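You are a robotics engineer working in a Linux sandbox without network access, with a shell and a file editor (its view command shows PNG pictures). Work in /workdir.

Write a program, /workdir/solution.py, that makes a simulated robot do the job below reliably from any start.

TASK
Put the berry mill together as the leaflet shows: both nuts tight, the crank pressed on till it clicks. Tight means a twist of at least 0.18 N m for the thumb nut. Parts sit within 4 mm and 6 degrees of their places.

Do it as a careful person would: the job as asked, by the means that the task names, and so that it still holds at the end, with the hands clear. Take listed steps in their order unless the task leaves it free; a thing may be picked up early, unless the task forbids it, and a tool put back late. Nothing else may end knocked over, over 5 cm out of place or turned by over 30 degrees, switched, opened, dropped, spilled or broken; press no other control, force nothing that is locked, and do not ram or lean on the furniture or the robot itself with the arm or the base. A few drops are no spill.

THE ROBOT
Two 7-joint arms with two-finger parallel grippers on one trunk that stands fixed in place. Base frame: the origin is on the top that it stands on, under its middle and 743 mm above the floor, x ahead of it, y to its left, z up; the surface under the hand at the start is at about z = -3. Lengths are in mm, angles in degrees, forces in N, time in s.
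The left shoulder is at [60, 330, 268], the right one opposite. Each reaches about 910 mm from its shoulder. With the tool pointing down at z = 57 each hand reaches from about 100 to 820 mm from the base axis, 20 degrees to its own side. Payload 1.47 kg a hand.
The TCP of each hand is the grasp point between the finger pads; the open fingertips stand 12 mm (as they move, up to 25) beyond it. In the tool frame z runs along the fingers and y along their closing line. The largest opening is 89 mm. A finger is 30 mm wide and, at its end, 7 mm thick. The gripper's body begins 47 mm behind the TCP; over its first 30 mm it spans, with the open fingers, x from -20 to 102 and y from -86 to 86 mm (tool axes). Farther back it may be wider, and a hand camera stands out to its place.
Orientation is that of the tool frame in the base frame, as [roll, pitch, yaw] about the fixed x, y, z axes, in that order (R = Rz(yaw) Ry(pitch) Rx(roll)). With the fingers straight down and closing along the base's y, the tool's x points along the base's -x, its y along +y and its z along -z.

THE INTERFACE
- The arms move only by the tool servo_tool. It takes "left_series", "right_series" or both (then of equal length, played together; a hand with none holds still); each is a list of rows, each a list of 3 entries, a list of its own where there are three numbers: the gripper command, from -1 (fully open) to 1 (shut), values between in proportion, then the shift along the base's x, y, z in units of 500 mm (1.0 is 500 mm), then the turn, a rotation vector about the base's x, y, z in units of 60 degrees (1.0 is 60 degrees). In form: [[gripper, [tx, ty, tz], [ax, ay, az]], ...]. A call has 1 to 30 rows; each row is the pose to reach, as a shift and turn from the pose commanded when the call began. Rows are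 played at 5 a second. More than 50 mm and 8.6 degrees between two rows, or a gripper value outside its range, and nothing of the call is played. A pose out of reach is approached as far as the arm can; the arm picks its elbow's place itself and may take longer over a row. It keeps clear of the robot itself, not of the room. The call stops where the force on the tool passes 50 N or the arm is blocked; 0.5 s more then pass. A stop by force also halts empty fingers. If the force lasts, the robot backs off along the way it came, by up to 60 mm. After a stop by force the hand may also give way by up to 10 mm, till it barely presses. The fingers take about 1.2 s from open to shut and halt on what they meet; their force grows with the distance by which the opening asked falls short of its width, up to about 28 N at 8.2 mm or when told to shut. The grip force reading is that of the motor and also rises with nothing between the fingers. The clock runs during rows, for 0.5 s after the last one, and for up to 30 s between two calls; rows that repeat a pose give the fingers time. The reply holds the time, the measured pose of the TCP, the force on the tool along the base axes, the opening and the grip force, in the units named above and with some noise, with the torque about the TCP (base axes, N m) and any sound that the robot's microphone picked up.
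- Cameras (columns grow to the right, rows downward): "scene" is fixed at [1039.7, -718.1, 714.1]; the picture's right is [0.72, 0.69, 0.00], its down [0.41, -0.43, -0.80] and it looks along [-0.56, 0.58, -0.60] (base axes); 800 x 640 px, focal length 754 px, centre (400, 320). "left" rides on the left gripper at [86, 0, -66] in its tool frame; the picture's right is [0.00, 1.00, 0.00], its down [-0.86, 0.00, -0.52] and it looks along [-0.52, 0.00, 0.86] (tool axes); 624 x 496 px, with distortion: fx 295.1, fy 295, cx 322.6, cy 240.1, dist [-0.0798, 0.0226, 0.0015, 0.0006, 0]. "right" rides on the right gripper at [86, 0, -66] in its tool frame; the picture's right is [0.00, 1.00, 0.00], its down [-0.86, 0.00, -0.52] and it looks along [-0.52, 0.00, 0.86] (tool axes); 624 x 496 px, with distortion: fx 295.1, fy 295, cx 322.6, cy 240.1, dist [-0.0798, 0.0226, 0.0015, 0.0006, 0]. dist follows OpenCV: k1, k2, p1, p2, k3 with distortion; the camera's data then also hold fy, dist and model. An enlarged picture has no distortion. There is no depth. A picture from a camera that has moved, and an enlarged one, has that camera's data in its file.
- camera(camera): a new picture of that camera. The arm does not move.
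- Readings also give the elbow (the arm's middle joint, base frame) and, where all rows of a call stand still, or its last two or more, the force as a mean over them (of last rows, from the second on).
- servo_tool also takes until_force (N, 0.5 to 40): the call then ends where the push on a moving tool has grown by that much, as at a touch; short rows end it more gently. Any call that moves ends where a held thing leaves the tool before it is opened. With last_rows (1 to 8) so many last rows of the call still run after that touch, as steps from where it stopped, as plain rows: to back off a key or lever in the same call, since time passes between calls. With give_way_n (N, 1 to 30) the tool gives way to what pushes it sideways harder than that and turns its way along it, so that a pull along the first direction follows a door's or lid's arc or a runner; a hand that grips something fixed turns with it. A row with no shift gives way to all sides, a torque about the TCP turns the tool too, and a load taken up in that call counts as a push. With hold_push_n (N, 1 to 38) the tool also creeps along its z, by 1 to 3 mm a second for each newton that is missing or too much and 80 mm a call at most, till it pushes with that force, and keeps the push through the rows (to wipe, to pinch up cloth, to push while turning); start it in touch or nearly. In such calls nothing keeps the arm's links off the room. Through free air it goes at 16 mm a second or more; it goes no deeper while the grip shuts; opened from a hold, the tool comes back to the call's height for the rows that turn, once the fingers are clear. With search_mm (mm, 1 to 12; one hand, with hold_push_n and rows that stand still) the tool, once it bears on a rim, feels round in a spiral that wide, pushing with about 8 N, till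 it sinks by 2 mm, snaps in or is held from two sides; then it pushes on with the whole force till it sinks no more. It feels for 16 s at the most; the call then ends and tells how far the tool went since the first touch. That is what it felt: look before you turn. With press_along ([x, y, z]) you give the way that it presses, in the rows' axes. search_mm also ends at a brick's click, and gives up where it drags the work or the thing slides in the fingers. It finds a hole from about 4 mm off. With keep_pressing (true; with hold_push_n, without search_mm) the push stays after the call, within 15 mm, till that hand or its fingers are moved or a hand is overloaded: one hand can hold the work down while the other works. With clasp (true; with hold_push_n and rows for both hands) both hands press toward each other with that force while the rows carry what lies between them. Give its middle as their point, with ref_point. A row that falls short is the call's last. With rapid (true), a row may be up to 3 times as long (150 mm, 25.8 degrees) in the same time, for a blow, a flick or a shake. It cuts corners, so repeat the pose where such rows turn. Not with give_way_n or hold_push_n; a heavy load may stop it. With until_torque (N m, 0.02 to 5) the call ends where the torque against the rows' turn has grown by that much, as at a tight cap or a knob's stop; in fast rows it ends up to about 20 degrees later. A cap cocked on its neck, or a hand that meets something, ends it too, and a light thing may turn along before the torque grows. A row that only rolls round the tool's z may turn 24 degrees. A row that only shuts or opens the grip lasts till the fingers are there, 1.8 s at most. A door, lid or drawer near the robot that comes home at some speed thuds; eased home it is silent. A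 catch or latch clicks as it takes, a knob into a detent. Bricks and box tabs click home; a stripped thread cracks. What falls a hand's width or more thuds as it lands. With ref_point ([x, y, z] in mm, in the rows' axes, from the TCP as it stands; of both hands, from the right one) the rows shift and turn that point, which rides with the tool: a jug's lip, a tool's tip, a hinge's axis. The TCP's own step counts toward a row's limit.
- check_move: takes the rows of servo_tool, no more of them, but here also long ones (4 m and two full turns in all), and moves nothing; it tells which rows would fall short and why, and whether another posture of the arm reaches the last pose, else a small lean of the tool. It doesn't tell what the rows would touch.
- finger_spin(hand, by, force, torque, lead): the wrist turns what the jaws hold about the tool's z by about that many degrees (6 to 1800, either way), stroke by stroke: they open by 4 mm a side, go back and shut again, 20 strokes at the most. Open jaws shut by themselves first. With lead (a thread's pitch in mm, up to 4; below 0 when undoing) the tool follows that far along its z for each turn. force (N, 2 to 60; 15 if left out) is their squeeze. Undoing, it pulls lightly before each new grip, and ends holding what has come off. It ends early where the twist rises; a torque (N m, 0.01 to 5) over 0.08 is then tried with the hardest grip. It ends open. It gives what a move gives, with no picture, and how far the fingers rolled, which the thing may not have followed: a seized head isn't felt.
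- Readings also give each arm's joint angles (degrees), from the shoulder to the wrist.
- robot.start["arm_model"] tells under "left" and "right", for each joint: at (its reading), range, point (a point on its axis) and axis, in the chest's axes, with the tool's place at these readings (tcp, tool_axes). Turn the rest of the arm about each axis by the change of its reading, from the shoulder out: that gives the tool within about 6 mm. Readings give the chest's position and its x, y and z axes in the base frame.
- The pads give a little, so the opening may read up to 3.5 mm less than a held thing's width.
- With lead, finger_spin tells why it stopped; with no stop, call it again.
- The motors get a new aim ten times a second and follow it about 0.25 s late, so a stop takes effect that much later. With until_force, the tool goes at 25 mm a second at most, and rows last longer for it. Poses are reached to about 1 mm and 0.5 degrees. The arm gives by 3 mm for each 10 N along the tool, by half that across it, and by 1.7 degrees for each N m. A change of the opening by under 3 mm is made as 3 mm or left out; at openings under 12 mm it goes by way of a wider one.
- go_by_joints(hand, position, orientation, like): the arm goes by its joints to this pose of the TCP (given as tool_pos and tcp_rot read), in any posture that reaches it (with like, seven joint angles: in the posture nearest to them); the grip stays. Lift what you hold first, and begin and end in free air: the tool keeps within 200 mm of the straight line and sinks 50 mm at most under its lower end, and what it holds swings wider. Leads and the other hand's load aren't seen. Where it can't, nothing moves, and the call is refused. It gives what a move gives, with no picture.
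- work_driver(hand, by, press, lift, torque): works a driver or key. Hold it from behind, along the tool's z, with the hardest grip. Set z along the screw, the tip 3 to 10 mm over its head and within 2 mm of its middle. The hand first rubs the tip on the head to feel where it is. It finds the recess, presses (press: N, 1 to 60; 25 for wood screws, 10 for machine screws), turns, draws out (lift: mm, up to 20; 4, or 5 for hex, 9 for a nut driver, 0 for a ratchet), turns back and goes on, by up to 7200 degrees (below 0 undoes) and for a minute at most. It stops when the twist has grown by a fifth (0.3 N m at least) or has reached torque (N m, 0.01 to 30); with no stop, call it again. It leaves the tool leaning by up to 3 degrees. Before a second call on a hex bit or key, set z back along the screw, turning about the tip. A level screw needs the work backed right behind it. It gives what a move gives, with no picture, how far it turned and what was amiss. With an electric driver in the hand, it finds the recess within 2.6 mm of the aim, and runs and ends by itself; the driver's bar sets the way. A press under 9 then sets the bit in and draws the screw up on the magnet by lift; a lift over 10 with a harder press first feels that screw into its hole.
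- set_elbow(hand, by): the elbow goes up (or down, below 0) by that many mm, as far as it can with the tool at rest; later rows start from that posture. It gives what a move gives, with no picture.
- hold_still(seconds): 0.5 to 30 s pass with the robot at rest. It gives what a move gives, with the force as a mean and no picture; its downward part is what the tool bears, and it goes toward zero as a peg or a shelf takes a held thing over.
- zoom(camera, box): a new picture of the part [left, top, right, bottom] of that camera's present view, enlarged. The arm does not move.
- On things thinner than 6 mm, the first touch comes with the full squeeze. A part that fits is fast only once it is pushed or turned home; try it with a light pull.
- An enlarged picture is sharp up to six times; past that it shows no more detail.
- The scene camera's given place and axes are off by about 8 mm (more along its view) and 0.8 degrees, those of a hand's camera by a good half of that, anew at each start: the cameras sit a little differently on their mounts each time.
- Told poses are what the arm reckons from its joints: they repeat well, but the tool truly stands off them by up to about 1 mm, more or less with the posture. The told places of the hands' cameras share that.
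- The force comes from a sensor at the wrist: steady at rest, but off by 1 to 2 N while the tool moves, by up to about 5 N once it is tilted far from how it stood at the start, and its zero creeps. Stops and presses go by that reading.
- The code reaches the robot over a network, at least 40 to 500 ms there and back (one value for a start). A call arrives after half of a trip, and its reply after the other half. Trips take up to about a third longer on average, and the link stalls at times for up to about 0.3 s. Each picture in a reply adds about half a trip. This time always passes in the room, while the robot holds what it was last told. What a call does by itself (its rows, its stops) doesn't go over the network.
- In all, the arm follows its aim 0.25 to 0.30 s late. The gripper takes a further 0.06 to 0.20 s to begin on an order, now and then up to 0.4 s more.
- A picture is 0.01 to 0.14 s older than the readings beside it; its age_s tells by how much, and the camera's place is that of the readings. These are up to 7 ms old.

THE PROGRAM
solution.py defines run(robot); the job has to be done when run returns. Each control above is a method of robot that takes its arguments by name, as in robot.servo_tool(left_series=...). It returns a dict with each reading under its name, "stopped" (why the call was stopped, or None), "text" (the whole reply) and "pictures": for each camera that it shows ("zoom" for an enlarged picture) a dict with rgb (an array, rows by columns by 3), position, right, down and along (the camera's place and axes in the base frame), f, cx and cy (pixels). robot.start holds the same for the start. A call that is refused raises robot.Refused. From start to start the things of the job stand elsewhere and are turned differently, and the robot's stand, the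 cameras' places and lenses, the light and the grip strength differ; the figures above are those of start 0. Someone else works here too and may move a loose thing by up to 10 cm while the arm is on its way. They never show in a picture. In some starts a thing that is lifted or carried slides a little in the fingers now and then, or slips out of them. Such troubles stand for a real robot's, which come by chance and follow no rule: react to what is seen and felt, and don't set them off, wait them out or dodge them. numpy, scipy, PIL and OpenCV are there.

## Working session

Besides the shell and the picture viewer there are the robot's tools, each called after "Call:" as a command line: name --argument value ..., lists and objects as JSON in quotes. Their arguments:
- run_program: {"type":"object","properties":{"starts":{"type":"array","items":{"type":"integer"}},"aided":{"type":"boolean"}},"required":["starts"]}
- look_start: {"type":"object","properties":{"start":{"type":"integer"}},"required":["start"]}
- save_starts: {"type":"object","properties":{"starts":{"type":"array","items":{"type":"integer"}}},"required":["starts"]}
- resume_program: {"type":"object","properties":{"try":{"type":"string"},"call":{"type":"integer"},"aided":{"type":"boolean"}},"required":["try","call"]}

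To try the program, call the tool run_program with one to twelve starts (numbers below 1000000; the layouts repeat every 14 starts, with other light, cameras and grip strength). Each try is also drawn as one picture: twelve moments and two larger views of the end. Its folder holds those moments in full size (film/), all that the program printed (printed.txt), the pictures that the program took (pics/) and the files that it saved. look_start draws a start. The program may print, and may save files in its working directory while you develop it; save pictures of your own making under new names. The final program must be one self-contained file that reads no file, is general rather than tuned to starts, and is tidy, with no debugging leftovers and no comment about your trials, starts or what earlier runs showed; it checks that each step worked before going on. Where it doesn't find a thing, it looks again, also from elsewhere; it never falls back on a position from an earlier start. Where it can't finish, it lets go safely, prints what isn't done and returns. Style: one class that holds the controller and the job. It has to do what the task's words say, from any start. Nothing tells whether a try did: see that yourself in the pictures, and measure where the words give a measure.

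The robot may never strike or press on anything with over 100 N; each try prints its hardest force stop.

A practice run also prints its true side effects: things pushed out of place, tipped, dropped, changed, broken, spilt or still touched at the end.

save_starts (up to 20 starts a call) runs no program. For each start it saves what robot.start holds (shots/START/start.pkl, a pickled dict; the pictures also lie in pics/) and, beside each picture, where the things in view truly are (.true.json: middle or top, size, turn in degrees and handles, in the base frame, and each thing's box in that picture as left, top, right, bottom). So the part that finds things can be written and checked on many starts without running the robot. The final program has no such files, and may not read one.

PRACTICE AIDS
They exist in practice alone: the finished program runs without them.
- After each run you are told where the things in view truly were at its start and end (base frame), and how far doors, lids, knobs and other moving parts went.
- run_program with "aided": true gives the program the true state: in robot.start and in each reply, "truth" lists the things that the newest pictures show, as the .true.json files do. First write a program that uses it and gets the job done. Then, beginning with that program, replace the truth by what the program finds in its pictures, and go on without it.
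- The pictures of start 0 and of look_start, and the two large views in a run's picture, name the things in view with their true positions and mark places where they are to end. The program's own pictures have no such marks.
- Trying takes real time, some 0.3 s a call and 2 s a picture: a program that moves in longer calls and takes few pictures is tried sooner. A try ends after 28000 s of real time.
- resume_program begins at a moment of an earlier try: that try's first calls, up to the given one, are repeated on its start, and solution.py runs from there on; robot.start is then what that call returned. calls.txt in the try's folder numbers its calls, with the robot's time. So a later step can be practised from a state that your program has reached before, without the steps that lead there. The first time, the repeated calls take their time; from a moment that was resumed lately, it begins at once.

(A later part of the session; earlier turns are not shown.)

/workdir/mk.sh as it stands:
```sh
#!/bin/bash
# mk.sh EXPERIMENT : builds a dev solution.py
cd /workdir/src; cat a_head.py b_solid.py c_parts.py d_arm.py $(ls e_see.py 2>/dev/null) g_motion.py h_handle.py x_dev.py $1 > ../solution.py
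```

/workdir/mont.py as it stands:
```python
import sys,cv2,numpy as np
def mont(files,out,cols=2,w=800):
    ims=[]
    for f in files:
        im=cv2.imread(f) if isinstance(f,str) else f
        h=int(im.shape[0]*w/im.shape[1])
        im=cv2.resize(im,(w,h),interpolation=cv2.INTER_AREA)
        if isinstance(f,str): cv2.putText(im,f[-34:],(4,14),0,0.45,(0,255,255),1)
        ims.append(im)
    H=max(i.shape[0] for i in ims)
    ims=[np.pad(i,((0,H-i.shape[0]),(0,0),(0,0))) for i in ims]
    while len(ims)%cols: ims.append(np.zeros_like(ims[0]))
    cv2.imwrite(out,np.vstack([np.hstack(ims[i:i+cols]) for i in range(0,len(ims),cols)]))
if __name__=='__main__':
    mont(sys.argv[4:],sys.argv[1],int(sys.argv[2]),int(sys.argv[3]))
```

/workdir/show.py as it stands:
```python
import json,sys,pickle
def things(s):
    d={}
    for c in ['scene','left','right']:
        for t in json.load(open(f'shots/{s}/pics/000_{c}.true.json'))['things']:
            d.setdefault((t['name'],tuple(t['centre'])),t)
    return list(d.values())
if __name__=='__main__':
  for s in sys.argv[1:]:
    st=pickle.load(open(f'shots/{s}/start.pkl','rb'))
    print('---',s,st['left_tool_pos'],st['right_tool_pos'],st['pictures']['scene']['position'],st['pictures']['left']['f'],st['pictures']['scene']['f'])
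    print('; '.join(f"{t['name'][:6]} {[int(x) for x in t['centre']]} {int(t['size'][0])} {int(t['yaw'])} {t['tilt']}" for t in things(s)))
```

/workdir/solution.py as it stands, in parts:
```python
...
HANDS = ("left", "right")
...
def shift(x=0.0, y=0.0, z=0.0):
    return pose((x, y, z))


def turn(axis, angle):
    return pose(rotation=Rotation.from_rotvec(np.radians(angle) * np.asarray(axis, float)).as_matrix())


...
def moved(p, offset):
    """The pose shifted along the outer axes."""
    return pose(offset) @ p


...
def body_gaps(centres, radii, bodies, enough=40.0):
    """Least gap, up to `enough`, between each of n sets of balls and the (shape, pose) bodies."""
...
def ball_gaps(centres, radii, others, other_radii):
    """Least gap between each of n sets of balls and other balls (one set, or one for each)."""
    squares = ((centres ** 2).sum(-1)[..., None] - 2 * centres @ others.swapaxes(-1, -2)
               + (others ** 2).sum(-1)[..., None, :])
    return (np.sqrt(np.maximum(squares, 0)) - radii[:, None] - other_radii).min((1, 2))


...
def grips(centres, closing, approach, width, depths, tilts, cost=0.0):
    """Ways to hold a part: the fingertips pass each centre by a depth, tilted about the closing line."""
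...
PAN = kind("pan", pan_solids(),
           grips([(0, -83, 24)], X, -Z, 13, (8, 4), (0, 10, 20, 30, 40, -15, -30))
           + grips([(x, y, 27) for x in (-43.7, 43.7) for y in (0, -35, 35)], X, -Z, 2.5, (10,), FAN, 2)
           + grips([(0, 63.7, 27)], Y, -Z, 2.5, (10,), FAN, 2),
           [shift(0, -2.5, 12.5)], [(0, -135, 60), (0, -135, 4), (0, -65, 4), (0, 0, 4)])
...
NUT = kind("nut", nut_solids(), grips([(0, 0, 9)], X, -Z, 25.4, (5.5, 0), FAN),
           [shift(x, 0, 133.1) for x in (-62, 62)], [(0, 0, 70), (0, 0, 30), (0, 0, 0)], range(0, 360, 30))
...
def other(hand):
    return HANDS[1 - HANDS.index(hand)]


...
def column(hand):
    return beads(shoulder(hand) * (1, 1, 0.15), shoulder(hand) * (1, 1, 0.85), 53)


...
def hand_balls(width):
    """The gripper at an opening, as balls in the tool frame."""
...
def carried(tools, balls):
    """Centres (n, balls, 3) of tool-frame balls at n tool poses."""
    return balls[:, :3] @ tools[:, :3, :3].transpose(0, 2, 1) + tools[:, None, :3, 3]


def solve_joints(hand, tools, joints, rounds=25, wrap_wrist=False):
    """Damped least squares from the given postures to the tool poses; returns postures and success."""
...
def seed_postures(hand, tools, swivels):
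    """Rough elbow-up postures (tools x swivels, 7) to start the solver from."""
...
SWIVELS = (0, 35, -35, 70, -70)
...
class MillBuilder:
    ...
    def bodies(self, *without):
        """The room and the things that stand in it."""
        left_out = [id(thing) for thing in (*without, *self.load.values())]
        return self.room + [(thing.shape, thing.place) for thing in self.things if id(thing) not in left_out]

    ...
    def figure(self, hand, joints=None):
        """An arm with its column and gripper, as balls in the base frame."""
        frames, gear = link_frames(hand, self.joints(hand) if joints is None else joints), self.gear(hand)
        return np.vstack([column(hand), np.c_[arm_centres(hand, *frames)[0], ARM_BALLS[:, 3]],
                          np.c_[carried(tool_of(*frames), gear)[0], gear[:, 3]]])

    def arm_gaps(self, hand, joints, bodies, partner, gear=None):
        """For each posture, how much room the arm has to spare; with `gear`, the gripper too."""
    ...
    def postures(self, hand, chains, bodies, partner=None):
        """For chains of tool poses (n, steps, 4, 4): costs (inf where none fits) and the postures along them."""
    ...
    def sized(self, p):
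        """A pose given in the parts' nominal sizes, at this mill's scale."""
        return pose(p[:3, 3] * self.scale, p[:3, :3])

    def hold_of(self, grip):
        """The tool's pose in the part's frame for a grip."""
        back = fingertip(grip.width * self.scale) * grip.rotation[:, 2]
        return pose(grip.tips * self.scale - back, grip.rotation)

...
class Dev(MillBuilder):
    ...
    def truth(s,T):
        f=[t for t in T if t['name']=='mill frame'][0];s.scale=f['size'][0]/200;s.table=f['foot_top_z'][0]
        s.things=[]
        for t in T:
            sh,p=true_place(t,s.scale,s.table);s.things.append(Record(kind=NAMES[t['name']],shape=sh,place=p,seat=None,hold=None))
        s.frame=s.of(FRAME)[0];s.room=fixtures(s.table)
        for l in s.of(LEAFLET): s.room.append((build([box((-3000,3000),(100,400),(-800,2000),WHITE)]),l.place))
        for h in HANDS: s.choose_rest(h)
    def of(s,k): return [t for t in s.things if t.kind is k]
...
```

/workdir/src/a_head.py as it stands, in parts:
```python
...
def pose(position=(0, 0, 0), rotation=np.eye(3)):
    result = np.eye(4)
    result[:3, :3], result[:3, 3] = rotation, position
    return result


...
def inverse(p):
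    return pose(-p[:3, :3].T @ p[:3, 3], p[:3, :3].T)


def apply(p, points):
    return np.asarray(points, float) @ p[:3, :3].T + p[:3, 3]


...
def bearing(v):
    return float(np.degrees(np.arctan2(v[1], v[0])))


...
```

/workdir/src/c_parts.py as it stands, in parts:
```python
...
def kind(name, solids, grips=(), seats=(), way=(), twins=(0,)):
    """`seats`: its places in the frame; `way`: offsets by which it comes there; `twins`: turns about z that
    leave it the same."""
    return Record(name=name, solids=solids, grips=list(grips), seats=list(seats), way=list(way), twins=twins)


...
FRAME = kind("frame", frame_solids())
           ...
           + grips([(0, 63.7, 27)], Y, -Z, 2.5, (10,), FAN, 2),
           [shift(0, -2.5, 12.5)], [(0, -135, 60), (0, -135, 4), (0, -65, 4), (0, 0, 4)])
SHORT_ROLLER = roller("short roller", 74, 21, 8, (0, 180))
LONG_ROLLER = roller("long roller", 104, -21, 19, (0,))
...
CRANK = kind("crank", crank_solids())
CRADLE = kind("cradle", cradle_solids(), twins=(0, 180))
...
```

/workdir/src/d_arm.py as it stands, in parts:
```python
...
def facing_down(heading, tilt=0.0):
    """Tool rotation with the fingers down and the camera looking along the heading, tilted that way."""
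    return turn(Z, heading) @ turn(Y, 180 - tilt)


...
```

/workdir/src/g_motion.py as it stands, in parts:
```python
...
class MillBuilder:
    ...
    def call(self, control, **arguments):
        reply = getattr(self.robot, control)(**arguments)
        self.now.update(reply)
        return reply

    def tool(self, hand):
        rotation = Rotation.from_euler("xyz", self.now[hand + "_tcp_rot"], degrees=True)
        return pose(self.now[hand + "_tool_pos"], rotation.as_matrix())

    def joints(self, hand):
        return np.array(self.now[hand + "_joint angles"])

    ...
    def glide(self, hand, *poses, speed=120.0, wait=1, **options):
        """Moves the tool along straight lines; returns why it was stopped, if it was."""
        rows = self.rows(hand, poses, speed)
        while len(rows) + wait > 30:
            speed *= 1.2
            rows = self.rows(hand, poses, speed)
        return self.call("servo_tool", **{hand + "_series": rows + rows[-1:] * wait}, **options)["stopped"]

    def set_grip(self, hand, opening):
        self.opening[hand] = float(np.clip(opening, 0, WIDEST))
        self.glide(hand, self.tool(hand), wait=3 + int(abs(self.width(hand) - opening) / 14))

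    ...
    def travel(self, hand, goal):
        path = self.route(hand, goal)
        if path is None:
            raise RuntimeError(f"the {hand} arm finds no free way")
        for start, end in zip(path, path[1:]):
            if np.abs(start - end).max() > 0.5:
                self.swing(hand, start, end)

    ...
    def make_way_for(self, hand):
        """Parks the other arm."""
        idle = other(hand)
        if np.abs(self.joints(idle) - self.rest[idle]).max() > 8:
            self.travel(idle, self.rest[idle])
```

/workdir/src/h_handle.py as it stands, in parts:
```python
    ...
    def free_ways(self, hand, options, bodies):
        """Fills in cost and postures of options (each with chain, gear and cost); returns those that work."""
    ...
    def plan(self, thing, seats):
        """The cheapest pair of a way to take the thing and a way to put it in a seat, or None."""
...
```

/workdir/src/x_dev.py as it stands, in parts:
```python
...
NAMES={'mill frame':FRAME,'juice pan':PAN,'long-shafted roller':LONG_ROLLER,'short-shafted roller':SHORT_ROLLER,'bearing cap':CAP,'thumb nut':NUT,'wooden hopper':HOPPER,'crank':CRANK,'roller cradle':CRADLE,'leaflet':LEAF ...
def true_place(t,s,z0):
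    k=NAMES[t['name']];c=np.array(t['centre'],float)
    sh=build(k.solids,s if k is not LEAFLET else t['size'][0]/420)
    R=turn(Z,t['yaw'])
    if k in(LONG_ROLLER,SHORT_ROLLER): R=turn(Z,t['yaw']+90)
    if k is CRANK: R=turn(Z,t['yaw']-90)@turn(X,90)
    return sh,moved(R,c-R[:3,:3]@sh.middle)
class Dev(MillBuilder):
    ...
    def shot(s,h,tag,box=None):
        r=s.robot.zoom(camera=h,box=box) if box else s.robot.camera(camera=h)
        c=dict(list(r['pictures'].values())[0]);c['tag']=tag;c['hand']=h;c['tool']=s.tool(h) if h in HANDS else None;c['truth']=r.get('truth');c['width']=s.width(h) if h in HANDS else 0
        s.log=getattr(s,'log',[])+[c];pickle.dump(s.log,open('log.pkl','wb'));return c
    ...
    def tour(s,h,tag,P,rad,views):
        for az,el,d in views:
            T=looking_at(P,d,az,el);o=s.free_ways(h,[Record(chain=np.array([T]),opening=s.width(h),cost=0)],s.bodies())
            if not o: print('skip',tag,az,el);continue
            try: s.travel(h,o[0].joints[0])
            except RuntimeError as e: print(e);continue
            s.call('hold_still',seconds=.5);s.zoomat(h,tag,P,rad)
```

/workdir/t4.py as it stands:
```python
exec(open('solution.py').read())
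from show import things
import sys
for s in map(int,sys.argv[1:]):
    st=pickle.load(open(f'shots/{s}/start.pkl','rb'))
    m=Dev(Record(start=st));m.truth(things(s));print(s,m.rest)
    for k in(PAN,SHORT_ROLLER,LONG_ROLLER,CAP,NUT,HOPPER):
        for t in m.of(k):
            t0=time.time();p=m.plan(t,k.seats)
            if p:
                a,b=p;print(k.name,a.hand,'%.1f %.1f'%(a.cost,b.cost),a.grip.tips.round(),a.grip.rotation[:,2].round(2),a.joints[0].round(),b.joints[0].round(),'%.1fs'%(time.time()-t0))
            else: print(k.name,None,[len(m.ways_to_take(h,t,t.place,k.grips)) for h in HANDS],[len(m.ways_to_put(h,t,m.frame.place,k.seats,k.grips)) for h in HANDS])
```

```bash
cd /workdir; cat > t5.py <<'E'
exec(open('solution.py').read())
from show import things
s=0
st=pickle.load(open(f'shots/{s}/start.pkl','rb'))
m=Dev(Record(start=st));m.truth(things(s))
t=m.of(PAN)[0]
for g in PAN.grips[:14]:
    ch=np.array([m.frame.place@m.sized(shift(*o)@PAN.seats[0])@m.hold_of(g) for o in PAN.way]);b=hand_balls(17)
    print(g.rotation[:,2].round(2),g.rotation[:,0].round(1),body_gaps(carried(ch,b),b[:,3],m.bodies(t)).round(1),m.postures('right',ch[None],m.bodies(t))[0],m.postures('left',ch[None],m.bodies(t))[0])
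t=[t for t in m.of(NUT) if t.place[0,3]<100][0]
for g in NUT.grips:
  for tw in NUT.twins:
    at=t.place@turn(Z,tw)@m.hold_of(g);ch=np.array([at@shift(z=-85),at@shift(z=-40),at,moved(at,70*Z)]);b=hand_balls(45)
    gp=body_gaps(carried(ch,b),b[:,3],m.bodies(t)).min();c=column('left');gc=ball_gaps(carried(ch,b),b[:,3],c[:,:3],c[:,3])
    if gp>0 and gc[:3].min()>0:
        out=[]
        for h in HANDS:
            q,ok=solve_joints(h,np.repeat(ch[2:3],5,0),seed_postures(h,ch[2:3],SWIVELS),wrap_wrist=True)
            gg=m.arm_gaps(h,q,m.bodies(t),m.figure(other(h),m.rest[other(h)]));gg[~ok]=-99;out+=[gg.round(),q[gg.argmax()].round()]
        print(at[:3,2].round(2),at[:3,0].round(1),gp.round(1),gc.round(),*out)
E
python t5.py | head -70
```

```text
[ 0.  0. -1.] [-0.  1.  0.] [40.  -4.1 17.1  1.8] [0.00227331] [0.00621346]
[ 0.  0. -1.] [ 0. -1.  0.] [40.  -4.1 31.   1.8] [0.16467862] [0.00621346]
[ 0.    0.17 -0.98] [-0.   1.   0.2] [40.  -4.6 28.9 14.7] [0.44390459] [0.03826628]
[ 0.    0.17 -0.98] [ 0.  -1.  -0.2] [40.  -4.6 28.9 14.7] [0.44390459] [0.03826628]
[ 0.    0.34 -0.94] [-0.   0.9  0.3] [38.6 -4.8 27.  20.9] [1.1225547] [0.1382164]
[ 0.    0.34 -0.94] [ 0.  -0.9 -0.3] [38.6 -4.8 27.  20.9] [1.1225547] [0.1382164]
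[ 0.    0.5  -0.87] [-0.   0.9  0.5] [37.1 -5.2 25.3 20.2] [1.37512739] [0.24942053]
[ 0.    0.5  -0.87] [ 0.  -0.9 -0.5] [37.1 -5.2 17.2 20.2] [1.37512739] [0.24942053]
[ 0.    0.64 -0.77] [-0.   0.8  0.6] [35.9 -6.7 23.9 19.2] [1.0285457] [0.32969864]
[ 0.    0.64 -0.77] [ 0.  -0.8 -0.6] [29.3 -6.7 -5.2  1.2] [1.0285457] [0.32969864]
[ 0.   -0.26 -0.97] [ 0.   1.  -0.3] [40.  -2.2  4.5 -6.9] [0.01305841] [0.05537312]
[ 0.   -0.26 -0.97] [ 0.  -1.   0.3] [40.  -2.2 19.1 -6.9] [0.39649628] [0.05537312]
[ 0.   -0.5  -0.87] [ 0.   0.9 -0.5] [ 14.9  -0.9  10.6 -23.3] [0.02495126] [0.13186106]
[ 0.   -0.5  -0.87] [ 0.  -0.9  0.5] [ 40.    0.3  -5.3 -15. ] [0.35712975] [0.14569937]
[-0.    0.26 -0.97] [ 0.  -1.  -0.3] 2.6 [24. 12.  2.  1.] [-99. -99. -99. -99. -99.] [  95. -108.    4.  174.    5.  106.    5.] [-37. -37. -37. -64. -37.] [121.  34. -28. 117.  39.  22. 153.]
[-0.    0.26 -0.97] [ 0.  -1.  -0.3] 2.6 [24. 12.  2.  1.] [-99. -99. -99. -99. -99.] [  95. -108.    4.  174.    5.  106.    5.] [-37. -37. -37. -64. -37.] [121.  34. -28. 117.  39.  22. 153.]
[ 0.13  0.23 -0.97] [-0.5 -0.8 -0.3] 0.1 [24. 12.  2.  2.] [-99. -99. -99. -99. -99.] [ 107. -108.   -9.  174.  -11.  106.   -9.] [-36. -36. -36. -99. -36.] [ 123.   34.  -30.  117.   18.   22. -158.]
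[-0.    0.26 -0.97] [ 0.  -1.  -0.3] 6.0 [25. 13.  3.  3.] [-99. -99. -99. -99. -99.] [  94. -108.    4.  174.    5.  105.    4.] [-35. -35. -35. -62. -35.] [121.  33. -29. 118.  38.  22. 153.]
[ 0.13  0.23 -0.97] [-0.5 -0.8 -0.3] 0.1 [24. 12.  2.  2.] [-99. -99. -99. -99. -99.] [ 107. -108.   -9.  174.  -11.  106.   -9.] [-36. -36. -36. -99. -36.] [ 123.   34.  -30.  117.   18.   22. -158.]
[-0.    0.26 -0.97] [ 0.  -1.  -0.3] 6.0 [25. 13.  3.  3.] [-99. -99. -99. -99. -99.] [  94. -108.    4.  174.    5.  105.    4.] [-35. -35. -35. -62. -35.] [121.  33. -29. 118.  38.  22. 153.]
[ 0.24  0.44 -0.87] [-0.4 -0.8 -0.5] 2.6 [58. 36. 19. 17.] [-99. -99. -99. -99. -99.] [111. -22.  -1. 174.  -6.  55.  -4.] [ -1. -19.  -7. -69.  -7.] [ 92.  28.  -1. 120. -72.  15. -82.]
[-0.01  0.5  -0.87] [ 0.  -0.9 -0.5] 4.1 [63. 40. 23. 22.] [-99. -99. -99. -99. -99.] [ 93. -22.   0. 174.   3.  55.   2.] [-22. -60.  21. -78.  21.] [  45.   39.   41.  120.  -97.   15. -105.]
[ 0.24  0.44 -0.87] [-0.4 -0.8 -0.5] 2.6 [58. 36. 19. 17.] [-99. -99. -99. -99. -99.] [111. -22.  -1. 174.  -6.  55.  -4.] [ -1. -19.  -7. -69.  -7.] [ 92.  28.  -1. 120. -72.  15. -82.]
[-0.01  0.5  -0.87] [ 0.  -0.9 -0.5] 4.1 [63. 40. 23. 22.] [-99. -99. -99. -99. -99.] [ 93. -22.   0. 174.   3.  55.   2.] [-22. -60.  21. -78.  21.] [  45.   39.   41.  120.  -97.   15. -105.]
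[ 0.34  0.62 -0.71] [0.3 0.6 0.7] 0.6 [79. 47. 21. 20.] [-99. -99. -99. -99.  -5.] [  20.   16.   86.  163.  -23.   65. -167.] [-70. -50.  -5. -59.  -7.] [  67.   32.   31.  124. -114.   39.  132.]
[-0.01  0.71 -0.71] [-0.   0.7  0.7] 0.6 [82. 51. 23. 22.] [-99. -99. -99. -99.   5.] [   2.   12.   85.  163.  -11.   62. -167.] [-38.  -1. -64. -42. -64.] [115.  40. -29. 137. -19. -40.  29.]
[ 0.34  0.62 -0.71] [0.3 0.6 0.7] 0.6 [79. 47. 21. 20.] [-99. -99. -99. -99.  -5.] [  20.   16.   86.  163.  -23.   65. -167.] [-70. -50.  -5. -59.  -7.] [  67.   32.   31.  124. -114.   39.  132.]
[-0.01  0.71 -0.71] [-0.   0.7  0.7] 0.6 [82. 51. 23. 22.] [-99. -99. -99. -99.   5.] [   2.   12.   85.  163.  -11.   62. -167.] [-38.  -1. -64. -42. -64.] [115.  40. -29. 137. -19. -40.  29.]
```

```bash
cd /workdir; python - <<'E'
s=open('src/c_parts.py').read()
s=s.replace("[(0, -135, 60), (0, -135, 4), (0, -65, 4), (0, 0, 4)]","[(0, -130, 80), (0, -130, 22), (0, -65, 22), (0, 0, 5)]")
open('src/c_parts.py','w').write(s)
E
cat > src/x1.py <<'E'
def take(m,t,a):
    h=a.hand;m.make_way_for(h);m.set_grip(h,a.opening);m.travel(h,a.joints[0])
    m.shot(h,'pre '+t.kind.name)
    m.glide(h,a.chain[2]@shift(z=-20));m.glide(h,a.chain[2],until_force=8)
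    m.set_grip(h,0)
    t.hold=inverse(a.chain[2])@t.place@turn(Z,a.twin);m.load[h]=t
    m.glide(h,moved(m.tool(h),[0,0,80]),speed=80)
    m.call('hold_still',seconds=1);c=m.shot(h,'held '+t.kind.name);print(m.now[h+'_mean force'],[x for x in c['truth'] if NAMES[x['name']] is t.kind])
def release(m,h,t,w,place):
    m.set_grip(h,w);m.load[h]=None;t.place=place
    m.glide(h,m.tool(h)@shift(z=-70),speed=80)
    c=m.shot(h,'put '+t.kind.name);print('goal',apply(place,t.shape.middle).round(1),[x for x in c['truth'] if NAMES[x['name']] in (t.kind,FRAME)])
def run(robot):
    m=Dev(robot);m.truth(robot.start['truth']);print(m.rest)
    m.make_way_for('right');m.make_way_for('left')
    t=m.of(CRANK)[0];P=apply(t.place,t.shape.middle);y=bearing(t.place[:3,0])
    m.tour('right','crank',P,62,[(y,88,220),(y,35,260),(y+45,45,260),(y+90,45,260),(y+135,45,260),(y+180,40,260),(y-90,45,260),(y-45,45,260),(y+20,25,300)])
    m.make_way_for('left')
    t=m.of(LONG_ROLLER)[0];P=apply(t.place,[90,0,0]);y=bearing(t.place[:3,0])
    m.tour('left','shaft',P,25,[(y+180,88,200),(y+180,45,220),(y+90,50,220),(y-90,50,220),(y+135,45,220),(y-135,45,220),(y,60,220)])
    for k in (PAN,SHORT_ROLLER,LONG_ROLLER):
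        t=m.of(k)[0];a,b=m.plan(t,k.seats);h=a.hand
        take(m,t,a);m.travel(h,b.joints[0]);m.shot(h,'hover')
        for p in b.chain[1:-2]: m.glide(h,p,speed=60,wait=0,until_force=None) if 0 else m.glide(h,p,speed=60)
        m.glide(h,b.chain[-2],until_force=4);m.shot(h,'in')
        if k is PAN: m.glide(h,moved(m.tool(h),[0,0,-7]),speed=15,until_force=3)
        release(m,h,t,b.opening+(10 if k is PAN else 1),m.frame.place@m.sized(b.seat))
        if k is SHORT_ROLLER:
            c=m.of(CRADLE)[0];m.tour(h,'cradle',c.place[:3,3],85,[(y,88,260),(y+90,50,280),(y-90,50,280),(y+180,50,280)])
    c=m.of(CRADLE)[0];m.tour(h,'cradle',c.place[:3,3],85,[(y,88,260),(y+90,50,280),(y-90,50,280),(y+180,50,280)])
E
./mk.sh x1.py; python t4.py 12 | head -3
```

```text
12 {'left': array([ 10., -50.,   0., 150.,   0.,  80.,   0.]), 'right': array([-70., -50.,   0., 150.,   0.,  80.,   0.])}
pan None [5, 103] [0, 0]
short roller left 0.0 0.3 [ 0.  0. -5.] [ 0.  0. -1.] [ 72.  -6.   0. 142.  -0.  44.   4.] [ 59.  30.  -0.  82.   0.  68. -26.] 0.2s
```

```bash
cd /workdir; cat > t5.py <<'E'
exec(open('solution.py').read())
from show import things
s=12
st=pickle.load(open(f'shots/{s}/start.pkl','rb'))
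m=Dev(Record(start=st));m.truth(things(s))
t=m.of(PAN)[0]
for g in PAN.grips[:10]:
    ch=np.array([m.frame.place@m.sized(shift(*o)@PAN.seats[0])@m.hold_of(g) for o in PAN.way]);b=hand_balls(17)
    print(g.rotation[:,2].round(2),g.rotation[:,0].round(1),body_gaps(carried(ch,b),b[:,3],m.bodies(t)).round(1))
    for h in HANDS:
        out=[]
        for c in ch[:,None]:
            q,ok=solve_joints(h,np.repeat(c,5,0),seed_postures(h,c,SWIVELS),wrap_wrist=True)
            gg=m.arm_gaps(h,q,m.bodies(t),m.figure(other(h),m.rest[other(h)]));gg[~ok]=-99;out+=[gg.max().round(),q[gg.argmax()].round().astype(int)]
        print('   ',h,*out[:2],*out[2::2],out[-1])
E
python t5.py | head -70
```

```text
[ 0.  0. -1.] [-0.  1.  0.] [40.  40.  33.3  2.2]
    left -55.0 [ 50  27  35 105 -18  54  98] -57.0 -1.0 28.0 [ 68  33   0 102   0  45  73]
    right -99.0 [ 51 -85   0 174   0  81  46] -99.0 -99.0 28.0 [ 30 -23   0 173   0  30  25]
[ 0.  0. -1.] [ 0. -1.  0.] [40.  40.  40.   2.2]
    left -55.0 [ 50  27  35 105 -18  54 -82] -57.0 -1.0 28.0 [  68   33    0  102    0   45 -107]
    right -99.0 [  51  -85    0  174    0   81 -134] -99.0 -99.0 28.0 [  30  -23    0  173    0   30 -155]
[ 0.    0.17 -0.98] [-0.   1.   0.2] [40.  40.  40.  15.1]
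    left -86.0 [ 54  27  35 105 -30  57 108] -83.0 -42.0 14.0 [101  37 -33 105  14  42  68]
    right -99.0 [  72 -108   -6  174  -15   96   66] -99.0 -99.0 -99.0 [ 34 -32  -6 174 -19  23  41]
[ 0.    0.17 -0.98] [ 0.  -1.  -0.2] [40.  40.  40.  15.1]
    left -86.0 [ 54  27  35 105 -30  57 -72] -83.0 -42.0 14.0 [ 101   37  -33  105   14   42 -112]
    right -99.0 [  72 -108   -6  174  -15   96 -114] -99.0 -99.0 -99.0 [  34  -32   -6  174  -19   23 -139]
[ 0.    0.34 -0.94] [-0.   0.9  0.3] [40. 40. 40. 22.]
    left -101.0 [ 58  28  35 104 -41  62 118] -54.0 -70.0 -24.0 [105  37 -34 107  -1  38  82]
    right -99.0 [  99 -108  -10  174  -30  106   91] -99.0 -99.0 -99.0 [ 46 -49 -32 174 -64  32  69]
[ 0.    0.34 -0.94] [ 0.  -0.9 -0.3] [40. 40. 40. 22.]
    left -101.0 [ 58  28  35 104 -41  62 -62] -54.0 -70.0 -24.0 [105  37 -34 107  -1  38 -98]
    right -99.0 [  99 -108  -10  174  -30  106  -89] -99.0 -99.0 -99.0 [  46  -49  -32  174  -64   32 -111]
[ 0.    0.5  -0.87] [-0.   0.9  0.5] [40.  40.  40.  21.3]
    left -87.0 [123  30 -36 105 -16  54 105] -42.0 -49.0 -42.0 [109  38 -35 108 -15  37  97]
    right -99.0 [ 128 -108  -14  174  -41  119  116] -99.0 -99.0 -29.0 [  -6  -28   40  172 -134   -5  164]
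[ 0.    0.5  -0.87] [ 0.  -0.9 -0.5] [40.  40.  40.  21.3]
    left -87.0 [123  30 -36 105 -16  54 -75] -42.0 -49.0 -42.0 [109  38 -35 108 -15  37 -83]
    right -99.0 [ 128 -108  -14  174  -41  119  -64] -99.0 -99.0 -29.0 [  -6  -28   40  172 -134   -5  -16]
[ 0.    0.64 -0.77] [-0.   0.8  0.6] [40. 40. 40. 20.]
    left -58.0 [126  34 -37 103 -24  57 113] -48.0 -41.0 -25.0 [113  41 -36 107 -27  40 110]
    right -99.0 [ 148 -102  -19  174  -45  125  137] -99.0 -99.0 -99.0 [ 78   5  17 174  76 -43  18]
[ 0.    0.64 -0.77] [ 0.  -0.8 -0.6] [40. 40. 40. 20.]
    left -58.0 [126  34 -37 103 -24  57 -67] -48.0 -41.0 -25.0 [113  41 -36 107 -27  40 -70]
    right -99.0 [ 148 -102  -19  174  -45  125  -43] -99.0 -99.0 -99.0 [  78    5   17  174   76  -43 -162]
```

```bash
cd /workdir; grep -A1 -E "^servo_tool|mean force" runs/007_start8/printed.txt | cut -c1-220 | tail -40
```

```text
servo_tool {} real 1.0 t 105.1 stop None []
    right [430.9, -215.0, 230.5] [179.9, -0.2, -82.3] F [0.1, 0.1, 0.1] M [-0.01, 0.01, -0.01] w 52.8 0.0 q [13.5, -15.4, 3.6, 132.5, 0.8, 63.1, 98.9]
servo_tool {'until_force': 10} real 3.1 t 110.2 stop None []
    right [432.4, -215.0, 125.0] [-179.7, -0.1, -82.4] F [-0.2, 0.0, 4.5] M [0.07, -0.16, 0.0] w 53.2 0.9 q [12.9, -6.4, 4.3, 142.6, 0.5, 43.5, 99.2]
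servo_tool {} real 2.9 t 113.5 stop None []
    right [426.8, -216.0, 127.9] [179.9, 0.6, -82.4] F [-18.6, -3.0, 19.9] M [0.21, 0.19, -0.15] w 30.4 27.8 q [12.9, -7.6, 4.0, 143.3, 1.7, 44.3, 98.1]
--
left_mean force: [0.28, -0.28, 0.17]
left_moment: [0.07, 0.01, -0.01]
--
right_mean force: [-18.71, -3.39, 19.2]
right_moment: [0.14, -0.03, -0.33]
--
servo_tool {'until_force': 25} real 1.9 t 117.1 stop None []
    right [429.7, -214.7, 128.1] [179.4, 0.3, -82.4] F [-12.3, -0.7, 0.5] M [0.47, -0.35, -0.12] w 30.4 27.7 q [12.9, -6.7, 4.2, 142.1, 1.3, 45.2, 98.6]
--
left_mean force: [0.27, -0.29, 0.16]
left_moment: [0.04, 0.04, -0.01]
--
right_mean force: [-11.2, -0.26, 0.96]
right_moment: [0.55, -0.28, -0.14]
--
servo_tool {'until_force': 25} real 1.4 t 120.3 stop None []
    right [430.1, -214.6, 128.2] [179.3, 0.1, -82.5] F [-18.6, -3.1, 14.3] M [0.17, 0.04, -0.21] w 30.4 27.7 q [12.9, -6.5, 4.3, 141.9, 1.0, 45.3, 98.9]
servo_tool {'until_force': 25} real 2.1 t 122.7 stop stopped in row 9 (right hand): the force on the tool changed by as much as was asked; the commanded pose now lies on the row's line, as far along as the tool got []
    right [407.2, -213.3, 127.5] [-178.7, 0.6, -81.2] F [-10.3, 0.4, 4.0] M [0.32, -0.29, 0.02] w 30.4 27.9 q [13.6, -11.8, 4.9, 148.0, 2.0, 42.5, 98.1]
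servo_tool {} real 3.0 t 126.3 stop None []
    right [361.5, -214.8, 127.5] [-179.0, -0.9, -43.8] F [10.9, -0.1, 5.6] M [-0.04, -0.12, -0.76] w 34.4 27.6 q [19.3, -20.9, 2.0, 156.0, 0.4, 43.6, 64.6]
servo_tool {} real 2.2 t 130.0 stop None []
    right [361.3, -214.5, 127.5] [-179.1, -0.9, -44.4] F [-0.1, 0.0, -0.1] M [0.01, 0.0, 0.0] w 53.6 0.0 q [19.1, -20.8, 2.2, 155.9, 0.5, 43.7, 65.2]
servo_tool {} real 0.9 t 131.6 stop None []
    right [355.1, -215.6, 222.4] [-179.9, -0.1, -42.1] F [0.0, 0.1, -0.2] M [-0.01, 0.0, 0.0] w 53.6 0.0 q [19.2, -30.4, 1.8, 146.0, 1.0, 64.2, 62.4]
```

```bash
cd /workdir; python - <<'E'
s=open('src/x1.py').read()
s=s.replace("    for k in (PAN,SHORT","""    m.make_way_for('right');h='right';F=m.frame.place
    best=[]
    for yaw in (0,180):
        at=F@pose([0,0,96*m.scale+20],facing_down(yaw)[:3,:3]@turn(Z,90)[:3,:3])
        ch=np.array([moved(at,[0,0,90]),at]+[moved(pose(at[:3,3],turn(Z,a)[:3,:3]@at[:3,:3]),[a/2,0,0]) for a in(30,60,90)])
        best+=m.free_ways(h,[Record(chain=ch,opening=40,cost=0)],m.bodies(m.frame))
    o=min(best,key=lambda o:o.cost);m.set_grip(h,40);m.travel(h,o.joints[0]);m.glide(h,moved(o.chain[1],[0,0,30]));m.glide(h,o.chain[1],until_force=6)
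    m.set_grip(h,89);m.shot(h,'spread');m.call('hold_still',seconds=1)
    m.glide(h,moved(m.tool(h),[0,0,6]),speed=10);m.call('hold_still',seconds=1);m.glide(h,moved(m.tool(h),[0,0,6]),speed=10);m.call('hold_still',seconds=1);print(m.shot(h,'lifted')['truth'][0])
    m.glide(h,o.chain[1],speed=10)
    for p in o.chain[2:]: m.glide(h,p,speed=80)
    m.set_grip(h,40);m.glide(h,moved(m.tool(h),[0,0,110]));T=m.shot('scene','dragged')['truth'];f=[t for t in T if t['name']=='mill frame'][0];print(f)
    m.frame.place=true_place(f,m.scale,m.table)[1]
    for k in (PAN,SHORT""")
open('src/x1.py','w').write(s)
E
./mk.sh x1.py
```

```text
(no output)
```

Call:
run_program --starts '[12]' --aided true

```text
start 12: the program crashed; ended at 80 s after 45 calls; force stops 0; side effects: none; picture: runs/008_start12/film.png
truly, at the start (base frame, mm): mill frame middle [355.0, -199.0, 62.0], turned -85.0 degrees; juice pan middle [469.0, -398.0, 12.0], turned -15.0 degrees; long-shafted roller middle [122.0, -81.0, 21.0], turned -158.0 degrees; short-shafted roller middle [180.0, -41.0, 21.0], turned -158.0 degrees; bearing cap middle [23.0, 148.0, 8.0], turned -62.0 degrees; bearing cap middle [320.0, 16.0, 8.0], turned -128.0 degrees; wooden hopper middle [604.0, -566.0, 38.0], turned -135.0 degrees; thumb nut middle [276.0, 97.0, 3.0], turned -115.0 degrees; thumb nut middle [363.0, 49.0, 3.0], turned 78.0 degrees; crank middle [693.0, -88.0, 5.0], turned -60.0 degrees; leaflet middle [505.0, 165.0, 128.0], turned -39.0 degrees; roller cradle middle [147.0, -55.0, 5.0], turned -68.0 degrees
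truly, at the end (base frame, mm): mill frame middle [356.0, -200.0, 62.0], turned -85.0 degrees; juice pan middle [469.0, -398.0, 12.0], turned -15.0 degrees; long-shafted roller middle [122.0, -81.0, 21.0], turned -158.0 degrees; short-shafted roller middle [180.0, -41.0, 21.0], turned -158.0 degrees; bearing cap middle [23.0, 148.0, 8.0], turned -62.0 degrees; bearing cap middle [320.0, 16.0, 8.0], turned -128.0 degrees; wooden hopper middle [604.0, -566.0, 38.0], turned -135.0 degrees; thumb nut middle [276.0, 97.0, 3.0], turned -115.0 degrees; thumb nut middle [363.0, 49.0, 3.0], turned 78.0 degrees; crank middle [693.0, -88.0, 5.0], turned -60.0 degrees; leaflet middle [505.0, 165.0, 128.0], turned -39.0 degrees; roller cradle middle [147.0, -55.0, 5.0], turned -68.0 degrees
s t 58.2  r [354.8, -199.2, 111.6] [-180.0, 0.0, 5.1] F [-0.2, 0.1, -0.5] M [-0.03, 0.0, -0.04] w 89.5 0.0 q [24, -18, 0, 156, 0, 42, 19] []
hold_still {'seconds': 1} 1.2s t 59.8  r [354.8, -199.3, 111.6] [-180.0, 0.0, 5.1] F [0.1, 0.0, 0.1] M [0.01, 0.03, -0.02] w 89.5 0.1 q [24, -18, 0, 156, 0, 42, 19] []
servo_tool {} 1.5s t 61.5  r [355.3, -199.3, 117.6] [-180.0, 0.0, 5.0] F [-0.5, -0.1, -1.3] M [0.03, -0.03, -0.05] w 88.8 0.1 q [24, -18, 0, 156, 0, 43, 19] []
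hold_still {'seconds': 1} 1.3s t 63.1  r [355.3, -199.4, 117.6] [-180.0, 0.0, 5.0] F [-1.1, -0.1, -1.4] M [0.01, 0.02, -0.05] w 88.8 0.0 q [24, -18, 0, 156, 0, 43, 19] []
{'name': 'mill frame', 'centre': [355.0, -199.0, 62.0], 'size': [190.0, 142.0, 135.0], 'yaw': -85.0, 'tilt': 0, 'foot_top_z': [-5.0, 130.0]}
servo_tool {} 1.7s t 65.2  r [356.2, -199.1, 113.9] [180.0, -0.3, 4.9] F [-6.4, -3.8, 16.3] M [-0.05, 0.03, -0.09] w 91.0 3.9 q [24, -18, 0, 156, 0, 42, 19] []
servo_tool {} 1.8s t 67.2 stopped in row 5 (right hand): the held thing left the tool; the commanded pose is now the measured one r [364.4, -196.5, 113.2] [-179.2, -0.5, 16.7] F [-0.9, 0.1, 1.8] M [-0.03, 0.02, -0.05] w 89.5 0.0 q [26, -16, -2, 155, 0, 41, 6] ['stopped in row 5 (right hand): the held thing left the tool; the commanded pose is now the measured one']
servo_tool {} 3.9s t 72.0  r [384.8, -199.1, 104.5] [-180.0, 0.1, 65.2] F [0.2, 0.2, -0.1] M [-0.03, 0.04, 0.0] w 88.8 0.2 q [31, -11, -9, 151, -3, 40, -41] []
servo_tool {} 1.8s t 75.2  r [400.9, -198.7, 107.2] [179.9, 0.0, 94.9] F [0.2, -0.3, 0.3] M [0.05, 0.02, 0.0] w 88.8 0.1 q [33, -9, -12, 148, -3, 40, -72] []
servo_tool {} 1.5s t 78.0  r [400.4, -198.8, 106.8] [179.9, 0.0, 94.9] F [0.0, 0.2, 0.1] M [-0.02, 0.01, 0.0] w 40.3 0.0 q [33, -9, -12, 148, -3, 40, -72] []
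servo_tool {} 1.1s t 79.8  r [400.3, -199.0, 217.0] [179.9, 0.0, 94.9] F [0.2, 0.0, -0.1] M [-0.01, 0.03, 0.0] w 40.3 0.0 q [32, -20, -10, 138, -4, 61, -70] []
{'name': 'mill frame', 'centre': [356.0, -200.0, 62.0], 'size': [190.0, 142.0, 135.0], 'yaw': -85.0, 'tilt': 0, 'foot_top_z': [-5.0, 130.0]}
Traceback (most recent call last):
  File "solution.py", line 829, in run
    t=m.of(k)[0];a,b=m.plan(t,k.seats);h=a.hand
                 ^^^
TypeError: cannot unpack non-iterable NoneType object
```

```bash
cd /workdir; cut -c1-230 runs/008_start12/printed.txt | head -48; cat > vl.py <<'E'
import pickle,sys,cv2,numpy as np
from mont import mont
L=pickle.load(open(sys.argv[1]+'/log.pkl','rb'));tags=sys.argv[4:]
ims=[]
for i,c in enumerate(L):
    if any(c['tag'].startswith(t) or t==str(i) for t in tags):
        im=np.sqrt(c['rgb'][...,::-1]*255.).astype(np.uint8) if 0 else c['rgb'][...,::-1].copy()
        cv2.putText(im,f"{i} {c['tag']}",(4,22),0,.8,(0,255,255),2);ims.append(im)
mont(ims,'v/a.png',int(sys.argv[2]),int(sys.argv[3]))
E
python vl.py runs/008_start12 4 400 crank shaft spread lifted
```

```text
{'left': array([ 10., -50.,   0., 150.,   0.,  80.,   0.]), 'right': array([-70., -50.,   0., 150.,   0.,  80.,   0.])}
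go_by_joints {'hand': 'left', 'like': [10, -50, 0, 150, 0, 80, 0]} 2.0s t 3.4  l [292.7, 289.1, 266.2] [-179.9, 0.3, -9.9] F [0.0, 0.1, 0.0] M [-0.01, 0.0, -0.01] w 88.8 0.0 q [10, -50, 0, 150, 0, 80, 0] []
go_by_joints {'hand': 'right', 'like': [-70, -50, 0, 150, 0, 80, 0]} 2.0s t 7.2  r [140.7, -551.7, 266.3] [179.9, -0.1, -70.0] F [-0.1, 0.1, -0.2] M [-0.02, -0.01, -0.01] w 88.8 0.0 q [-68, -50, -1, 150, -1, 80, 1] []
go_by_joints {'hand': 'right', 'like': [-4, -8, -23, 129, 30, 54, -26]} 1.4s t 9.3  r [501.8, -458.5, 231.6] [-153.9, -11.7, -20.3] F [0.0, -0.3, 0.2] M [0.02, 0.02, 0.01] w 88.8 0.1 q [-5, -8, -22, 129, 31, 54, -26] []
go_by_joints {'hand': 'right', 'like': [61, 35, -44, 108, 62, 28, -54]} 1.2s t 11.3  r [662.7, -105.7, 125.1] [179.9, -28.9, 29.9] F [-0.3, -0.1, -0.3] M [0.0, -0.04, -0.01] w 88.8 0.0 q [58, 34, -42, 108, 59, 26, -52] []
hold_still {'seconds': 0.5} 0.6s t 12.4  r [662.6, -105.4, 125.4] [-180.0, -29.0, 29.8] F [-0.3, -0.3, -0.1] M [0.04, -0.04, 0.01] w 88.8 0.1 q [58, 34, -41, 108, 59, 26, -52] []
skip crank -150.0 35
skip crank -105.0 45
skip crank -60.0 45
go_by_joints {'hand': 'right', 'like': [47, 23, -21, 101, 24, 40, -99]} 1.1s t 14.4  r [611.2, -10.4, 189.8] [161.6, -9.3, 112.9] F [-0.2, -0.6, 0.1] M [0.07, 0.0, 0.01] w 88.8 0.0 q [45, 22, -18, 102, 22, 40, -98] []
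go_by_joints {'hand': 'right', 'like': [28, 25, 0, 101, -13, 45, -128]} 0.9s t 15.9  r [611.6, -66.3, 144.6] [-179.9, 14.0, 165.1] F [0.0, 0.2, 0.2] M [-0.04, 0.01, -0.01] w 88.8 0.1 q [28, 25, 1, 101, -14, 45, -128] []
hold_still {'seconds': 0.5} 0.6s t 17.0  r [611.6, -66.2, 144.8] [-179.9, 13.9, 164.9] F [-0.5, 0.3, 0.1] M [-0.05, -0.06, -0.01] w 88.8 0.0 q [28, 25, 1, 101, -14, 45, -128] []
go_by_joints {'hand': 'right', 'like': [50, 20, -32, 117, 27, 30, 149]} 3.4s t 23.4  r [609.6, -135.9, 137.1] [-180.0, 18.9, -150.1] F [0.0, -0.2, -0.2] M [0.02, 0.01, 0.0] w 88.8 0.0 q [50, 20, -32, 117, 28, 30, 149] []
hold_still {'seconds': 0.5} 0.7s t 24.4  r [609.6, -135.9, 137.1] [-180.0, 18.9, -150.0] F [-0.1, 0.0, 0.2] M [-0.01, 0.01, -0.01] w 88.8 0.1 q [50, 20, -32, 117, 27, 30, 149] []
skip crank -240.0 45
skip crank -195.0 45
skip crank -130.0 25
go_by_joints {'hand': 'right', 'like': [-10, -15, -16, 133, 14, 55, 74]} 1.5s t 27.1  r [454.1, -475.5, 236.8] [-170.8, 14.1, -106.8] F [0.1, 0.0, 0.2] M [0.0, 0.04, 0.0] w 88.8 0.2 q [-10, -15, -16, 134, 14, 55, 75] []
go_by_joints {'hand': 'right', 'like': [-70, -50, 0, 150, 0, 80, 0]} 1.3s t 29.3  r [140.9, -551.8, 266.5] [-179.8, 0.0, -70.1] F [0.0, -0.4, 0.3] M [0.06, 0.0, 0.0] w 88.8 0.2 q [-68, -50, -1, 150, -1, 80, 1] []
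go_by_joints {'hand': 'left', 'like': [60, -14, 4, 149, -32, 32, 48]} 1.2s t 31.2  l [275.2, -21.9, 158.9] [-169.5, -21.4, -42.8] F [0.0, 0.1, -0.1] M [0.0, 0.0, -0.01] w 88.8 0.1 q [58, -14, 6, 149, -31, 32, 48] []
go_by_joints {'hand': 'left', 'like': [79, -3, -4, 150, -48, 5, 54]} 0.8s t 32.5  l [136.4, -118.4, 121.2] [-179.9, -29.2, -68.2] F [0.0, 0.0, -0.1] M [0.0, 0.01, -0.03] w 88.8 0.1 q [74, -3, 1, 150, -48, 5, 54] []
hold_still {'seconds': 0.5} 0.6s t 33.6  r [140.8, -551.9, 266.5] [-179.8, 0.1, -70.1] F [-0.1, -0.4, -0.1] M [0.06, -0.01, 0.0] w 88.8 0.2 q [-68, -50, -1, 150, -1, 80, 1] []
skip shaft 111.99999999999999 45
skip shaft 21.999999999999986 50
go_by_joints {'hand': 'left', 'like': [70, 9, 0, 123, 12, 49, 85]} 1.2s t 35.8  l [193.0, -133.5, 137.7] [179.8, 8.9, 22.1] F [-0.1, 0.1, 0.4] M [-0.02, -0.02, -0.01] w 88.8 0.0 q [68, 8, 2, 123, 11, 49, 85] []
hold_still {'seconds': 0.5} 0.7s t 36.9  r [140.9, -551.9, 266.5] [-179.8, 0.1, -70.1] F [-0.1, -0.1, -0.2] M [0.01, -0.01, 0.0] w 88.8 0.1 q [-68, -50, -1, 150, -1, 80, 1] []
skip shaft 66.99999999999999 45
go_by_joints {'hand': 'left', 'like': [70, 23, 0, 102, 11, 65, 42]} 0.9s t 38.7  l [202.4, -173.4, 133.2] [179.9, 14.0, -22.8] F [0.0, 0.2, -0.1] M [-0.06, 0.0, 0.01] w 88.8 0.1 q [68, 23, 2, 102, 11, 65, 42] []
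hold_still {'seconds': 0.5} 0.6s t 39.8  r [140.9, -551.8, 266.5] [-179.8, 0.1, -70.1] F [-0.1, -0.3, -0.2] M [0.05, -0.02, 0.0] w 88.8 0.1 q [-68, -50, -1, 150, -1, 80, 1] []
skip shaft -68.00000000000001 60
go_by_joints {'hand': 'left', 'like': [10, -50, 0, 150, 0, 80, 0]} 1.4s t 42.4  l [292.7, 289.0, 266.6] [180.0, 0.1, -10.0] F [0.0, 0.2, -0.2] M [-0.03, 0.0, 0.0] w 88.8 0.0 q [10, -50, 0, 150, 0, 80, 0] []
servo_tool {} 1.5s t 45.3  r [140.9, -551.8, 266.4] [-179.8, 0.1, -70.1] F [0.2, -0.3, -0.2] M [0.05, 0.03, 0.0] w 40.3 0.0 q [-68, -50, -1, 150, -1, 80, 1] []
go_by_joints {'hand': 'right', 'like': [24, -27, 0, 148, 0, 59, 19]} 1.6s t 48.1  r [354.5, -198.5, 195.7] [179.8, 0.1, 4.9] F [0.2, -0.3, 0.0] M [0.04, 0.03, -0.01] w 40.3 0.1 q [25, -27, 0, 148, 0, 59, 20] []
servo_tool {} 1.0s t 49.5  r [355.1, -199.2, 136.1] [-179.7, -0.2, 4.9] F [-0.1, -0.1, 0.2] M [0.01, -0.01, 0.0] w 40.3 0.0 q [24, -21, -1, 154, 0, 47, 19] []
servo_tool {'until_force': 6} 1.1s t 51.5  r [355.3, -199.2, 106.2] [-180.0, 0.0, 5.1] F [0.3, 0.1, 0.4] M [-0.02, 0.04, 0.01] w 40.3 0.0 q [24, -17, 0, 156, 0, 40, 19] []
servo_tool {} 2.2s t 54.8  r [355.0, -199.3, 106.1] [-180.0, 0.0, 5.1] F [-1.3, -0.2, 0.4] M [-0.01, 0.03, -0.01] w 89.5 0.1 q [24, -17, 0, 156, 0, 40, 19] []
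hold_still {'seconds': 1} 1.3s t 56.5  r [355.0, -199.3, 106.1] [-180.0, 0.0, 5.1] F [-1.2, -0.2, 0.7] M [-0.02, 0.0, 0.01] w 89.5 0.1 q [24, -17, 0, 156, 0, 40, 19] []
servo_tool {} 1.4s t 58.2  r [354.8, -199.2, 111.6] [-180.0, 0.0, 5.1] F [-0.2, 0.1, -0.5] M [-0.03, 0.0, -0.04] w 89.5 0.0 q [24, -18, 0, 156, 0, 42, 19] []
hold_still {'seconds': 1} 1.2s t 59.8  r [354.8, -199.3, 111.6] [-180.0, 0.0, 5.1] F [0.1, 0.0, 0.1] M [0.01, 0.03, -0.02] w 89.5 0.1 q [24, -18, 0, 156, 0, 42, 19] []
servo_tool {} 1.5s t 61.5  r [355.3, -199.3, 117.6] [-180.0, 0.0, 5.0] F [-0.5, -0.1, -1.3] M [0.03, -0.03, -0.05] w 88.8 0.1 q [24, -18, 0, 156, 0, 43, 19] []
hold_still {'seconds': 1} 1.3s t 63.1  r [355.3, -199.4, 117.6] [-180.0, 0.0, 5.0] F [-1.1, -0.1, -1.4] M [0.01, 0.02, -0.05] w 88.8 0.0 q [24, -18, 0, 156, 0, 43, 19] []
{'name': 'mill frame', 'centre': [355.0, -199.0, 62.0], 'size': [190.0, 142.0, 135.0], 'yaw': -85.0, 'tilt': 0, 'foot_top_z': [-5.0, 130.0]}
servo_tool {} 1.7s t 65.2  r [356.2, -199.1, 113.9] [180.0, -0.3, 4.9] F [-6.4, -3.8, 16.3] M [-0.05, 0.03, -0.09] w 91.0 3.9 q [24, -18, 0, 156, 0, 42, 19] []
servo_tool {} 1.8s t 67.2 stopped in row 5 (right hand): the held thing left the tool; the commanded pose is now the measured one r [364.4, -196.5, 113.2] [-179.2, -0.5, 16.7] F [-0.9, 0.1, 1.8] M [-0.03, 0.02, -0.05] w 89.5 0.0 q
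servo_tool {} 3.9s t 72.0  r [384.8, -199.1, 104.5] [-180.0, 0.1, 65.2] F [0.2, 0.2, -0.1] M [-0.03, 0.04, 0.0] w 88.8 0.2 q [31, -11, -9, 151, -3, 40, -41] []
servo_tool {} 1.8s t 75.2  r [400.9, -198.7, 107.2] [179.9, 0.0, 94.9] F [0.2, -0.3, 0.3] M [0.05, 0.02, 0.0] w 88.8 0.1 q [33, -9, -12, 148, -3, 40, -72] []
servo_tool {} 1.5s t 78.0  r [400.4, -198.8, 106.8] [179.9, 0.0, 94.9] F [0.0, 0.2, 0.1] M [-0.02, 0.01, 0.0] w 40.3 0.0 q [33, -9, -12, 148, -3, 40, -72] []
servo_tool {} 1.1s t 79.8  r [400.3, -199.0, 217.0] [179.9, 0.0, 94.9] F [0.2, 0.0, -0.1] M [-0.01, 0.03, 0.0] w 40.3 0.0 q [32, -20, -10, 138, -4, 61, -70] []
```

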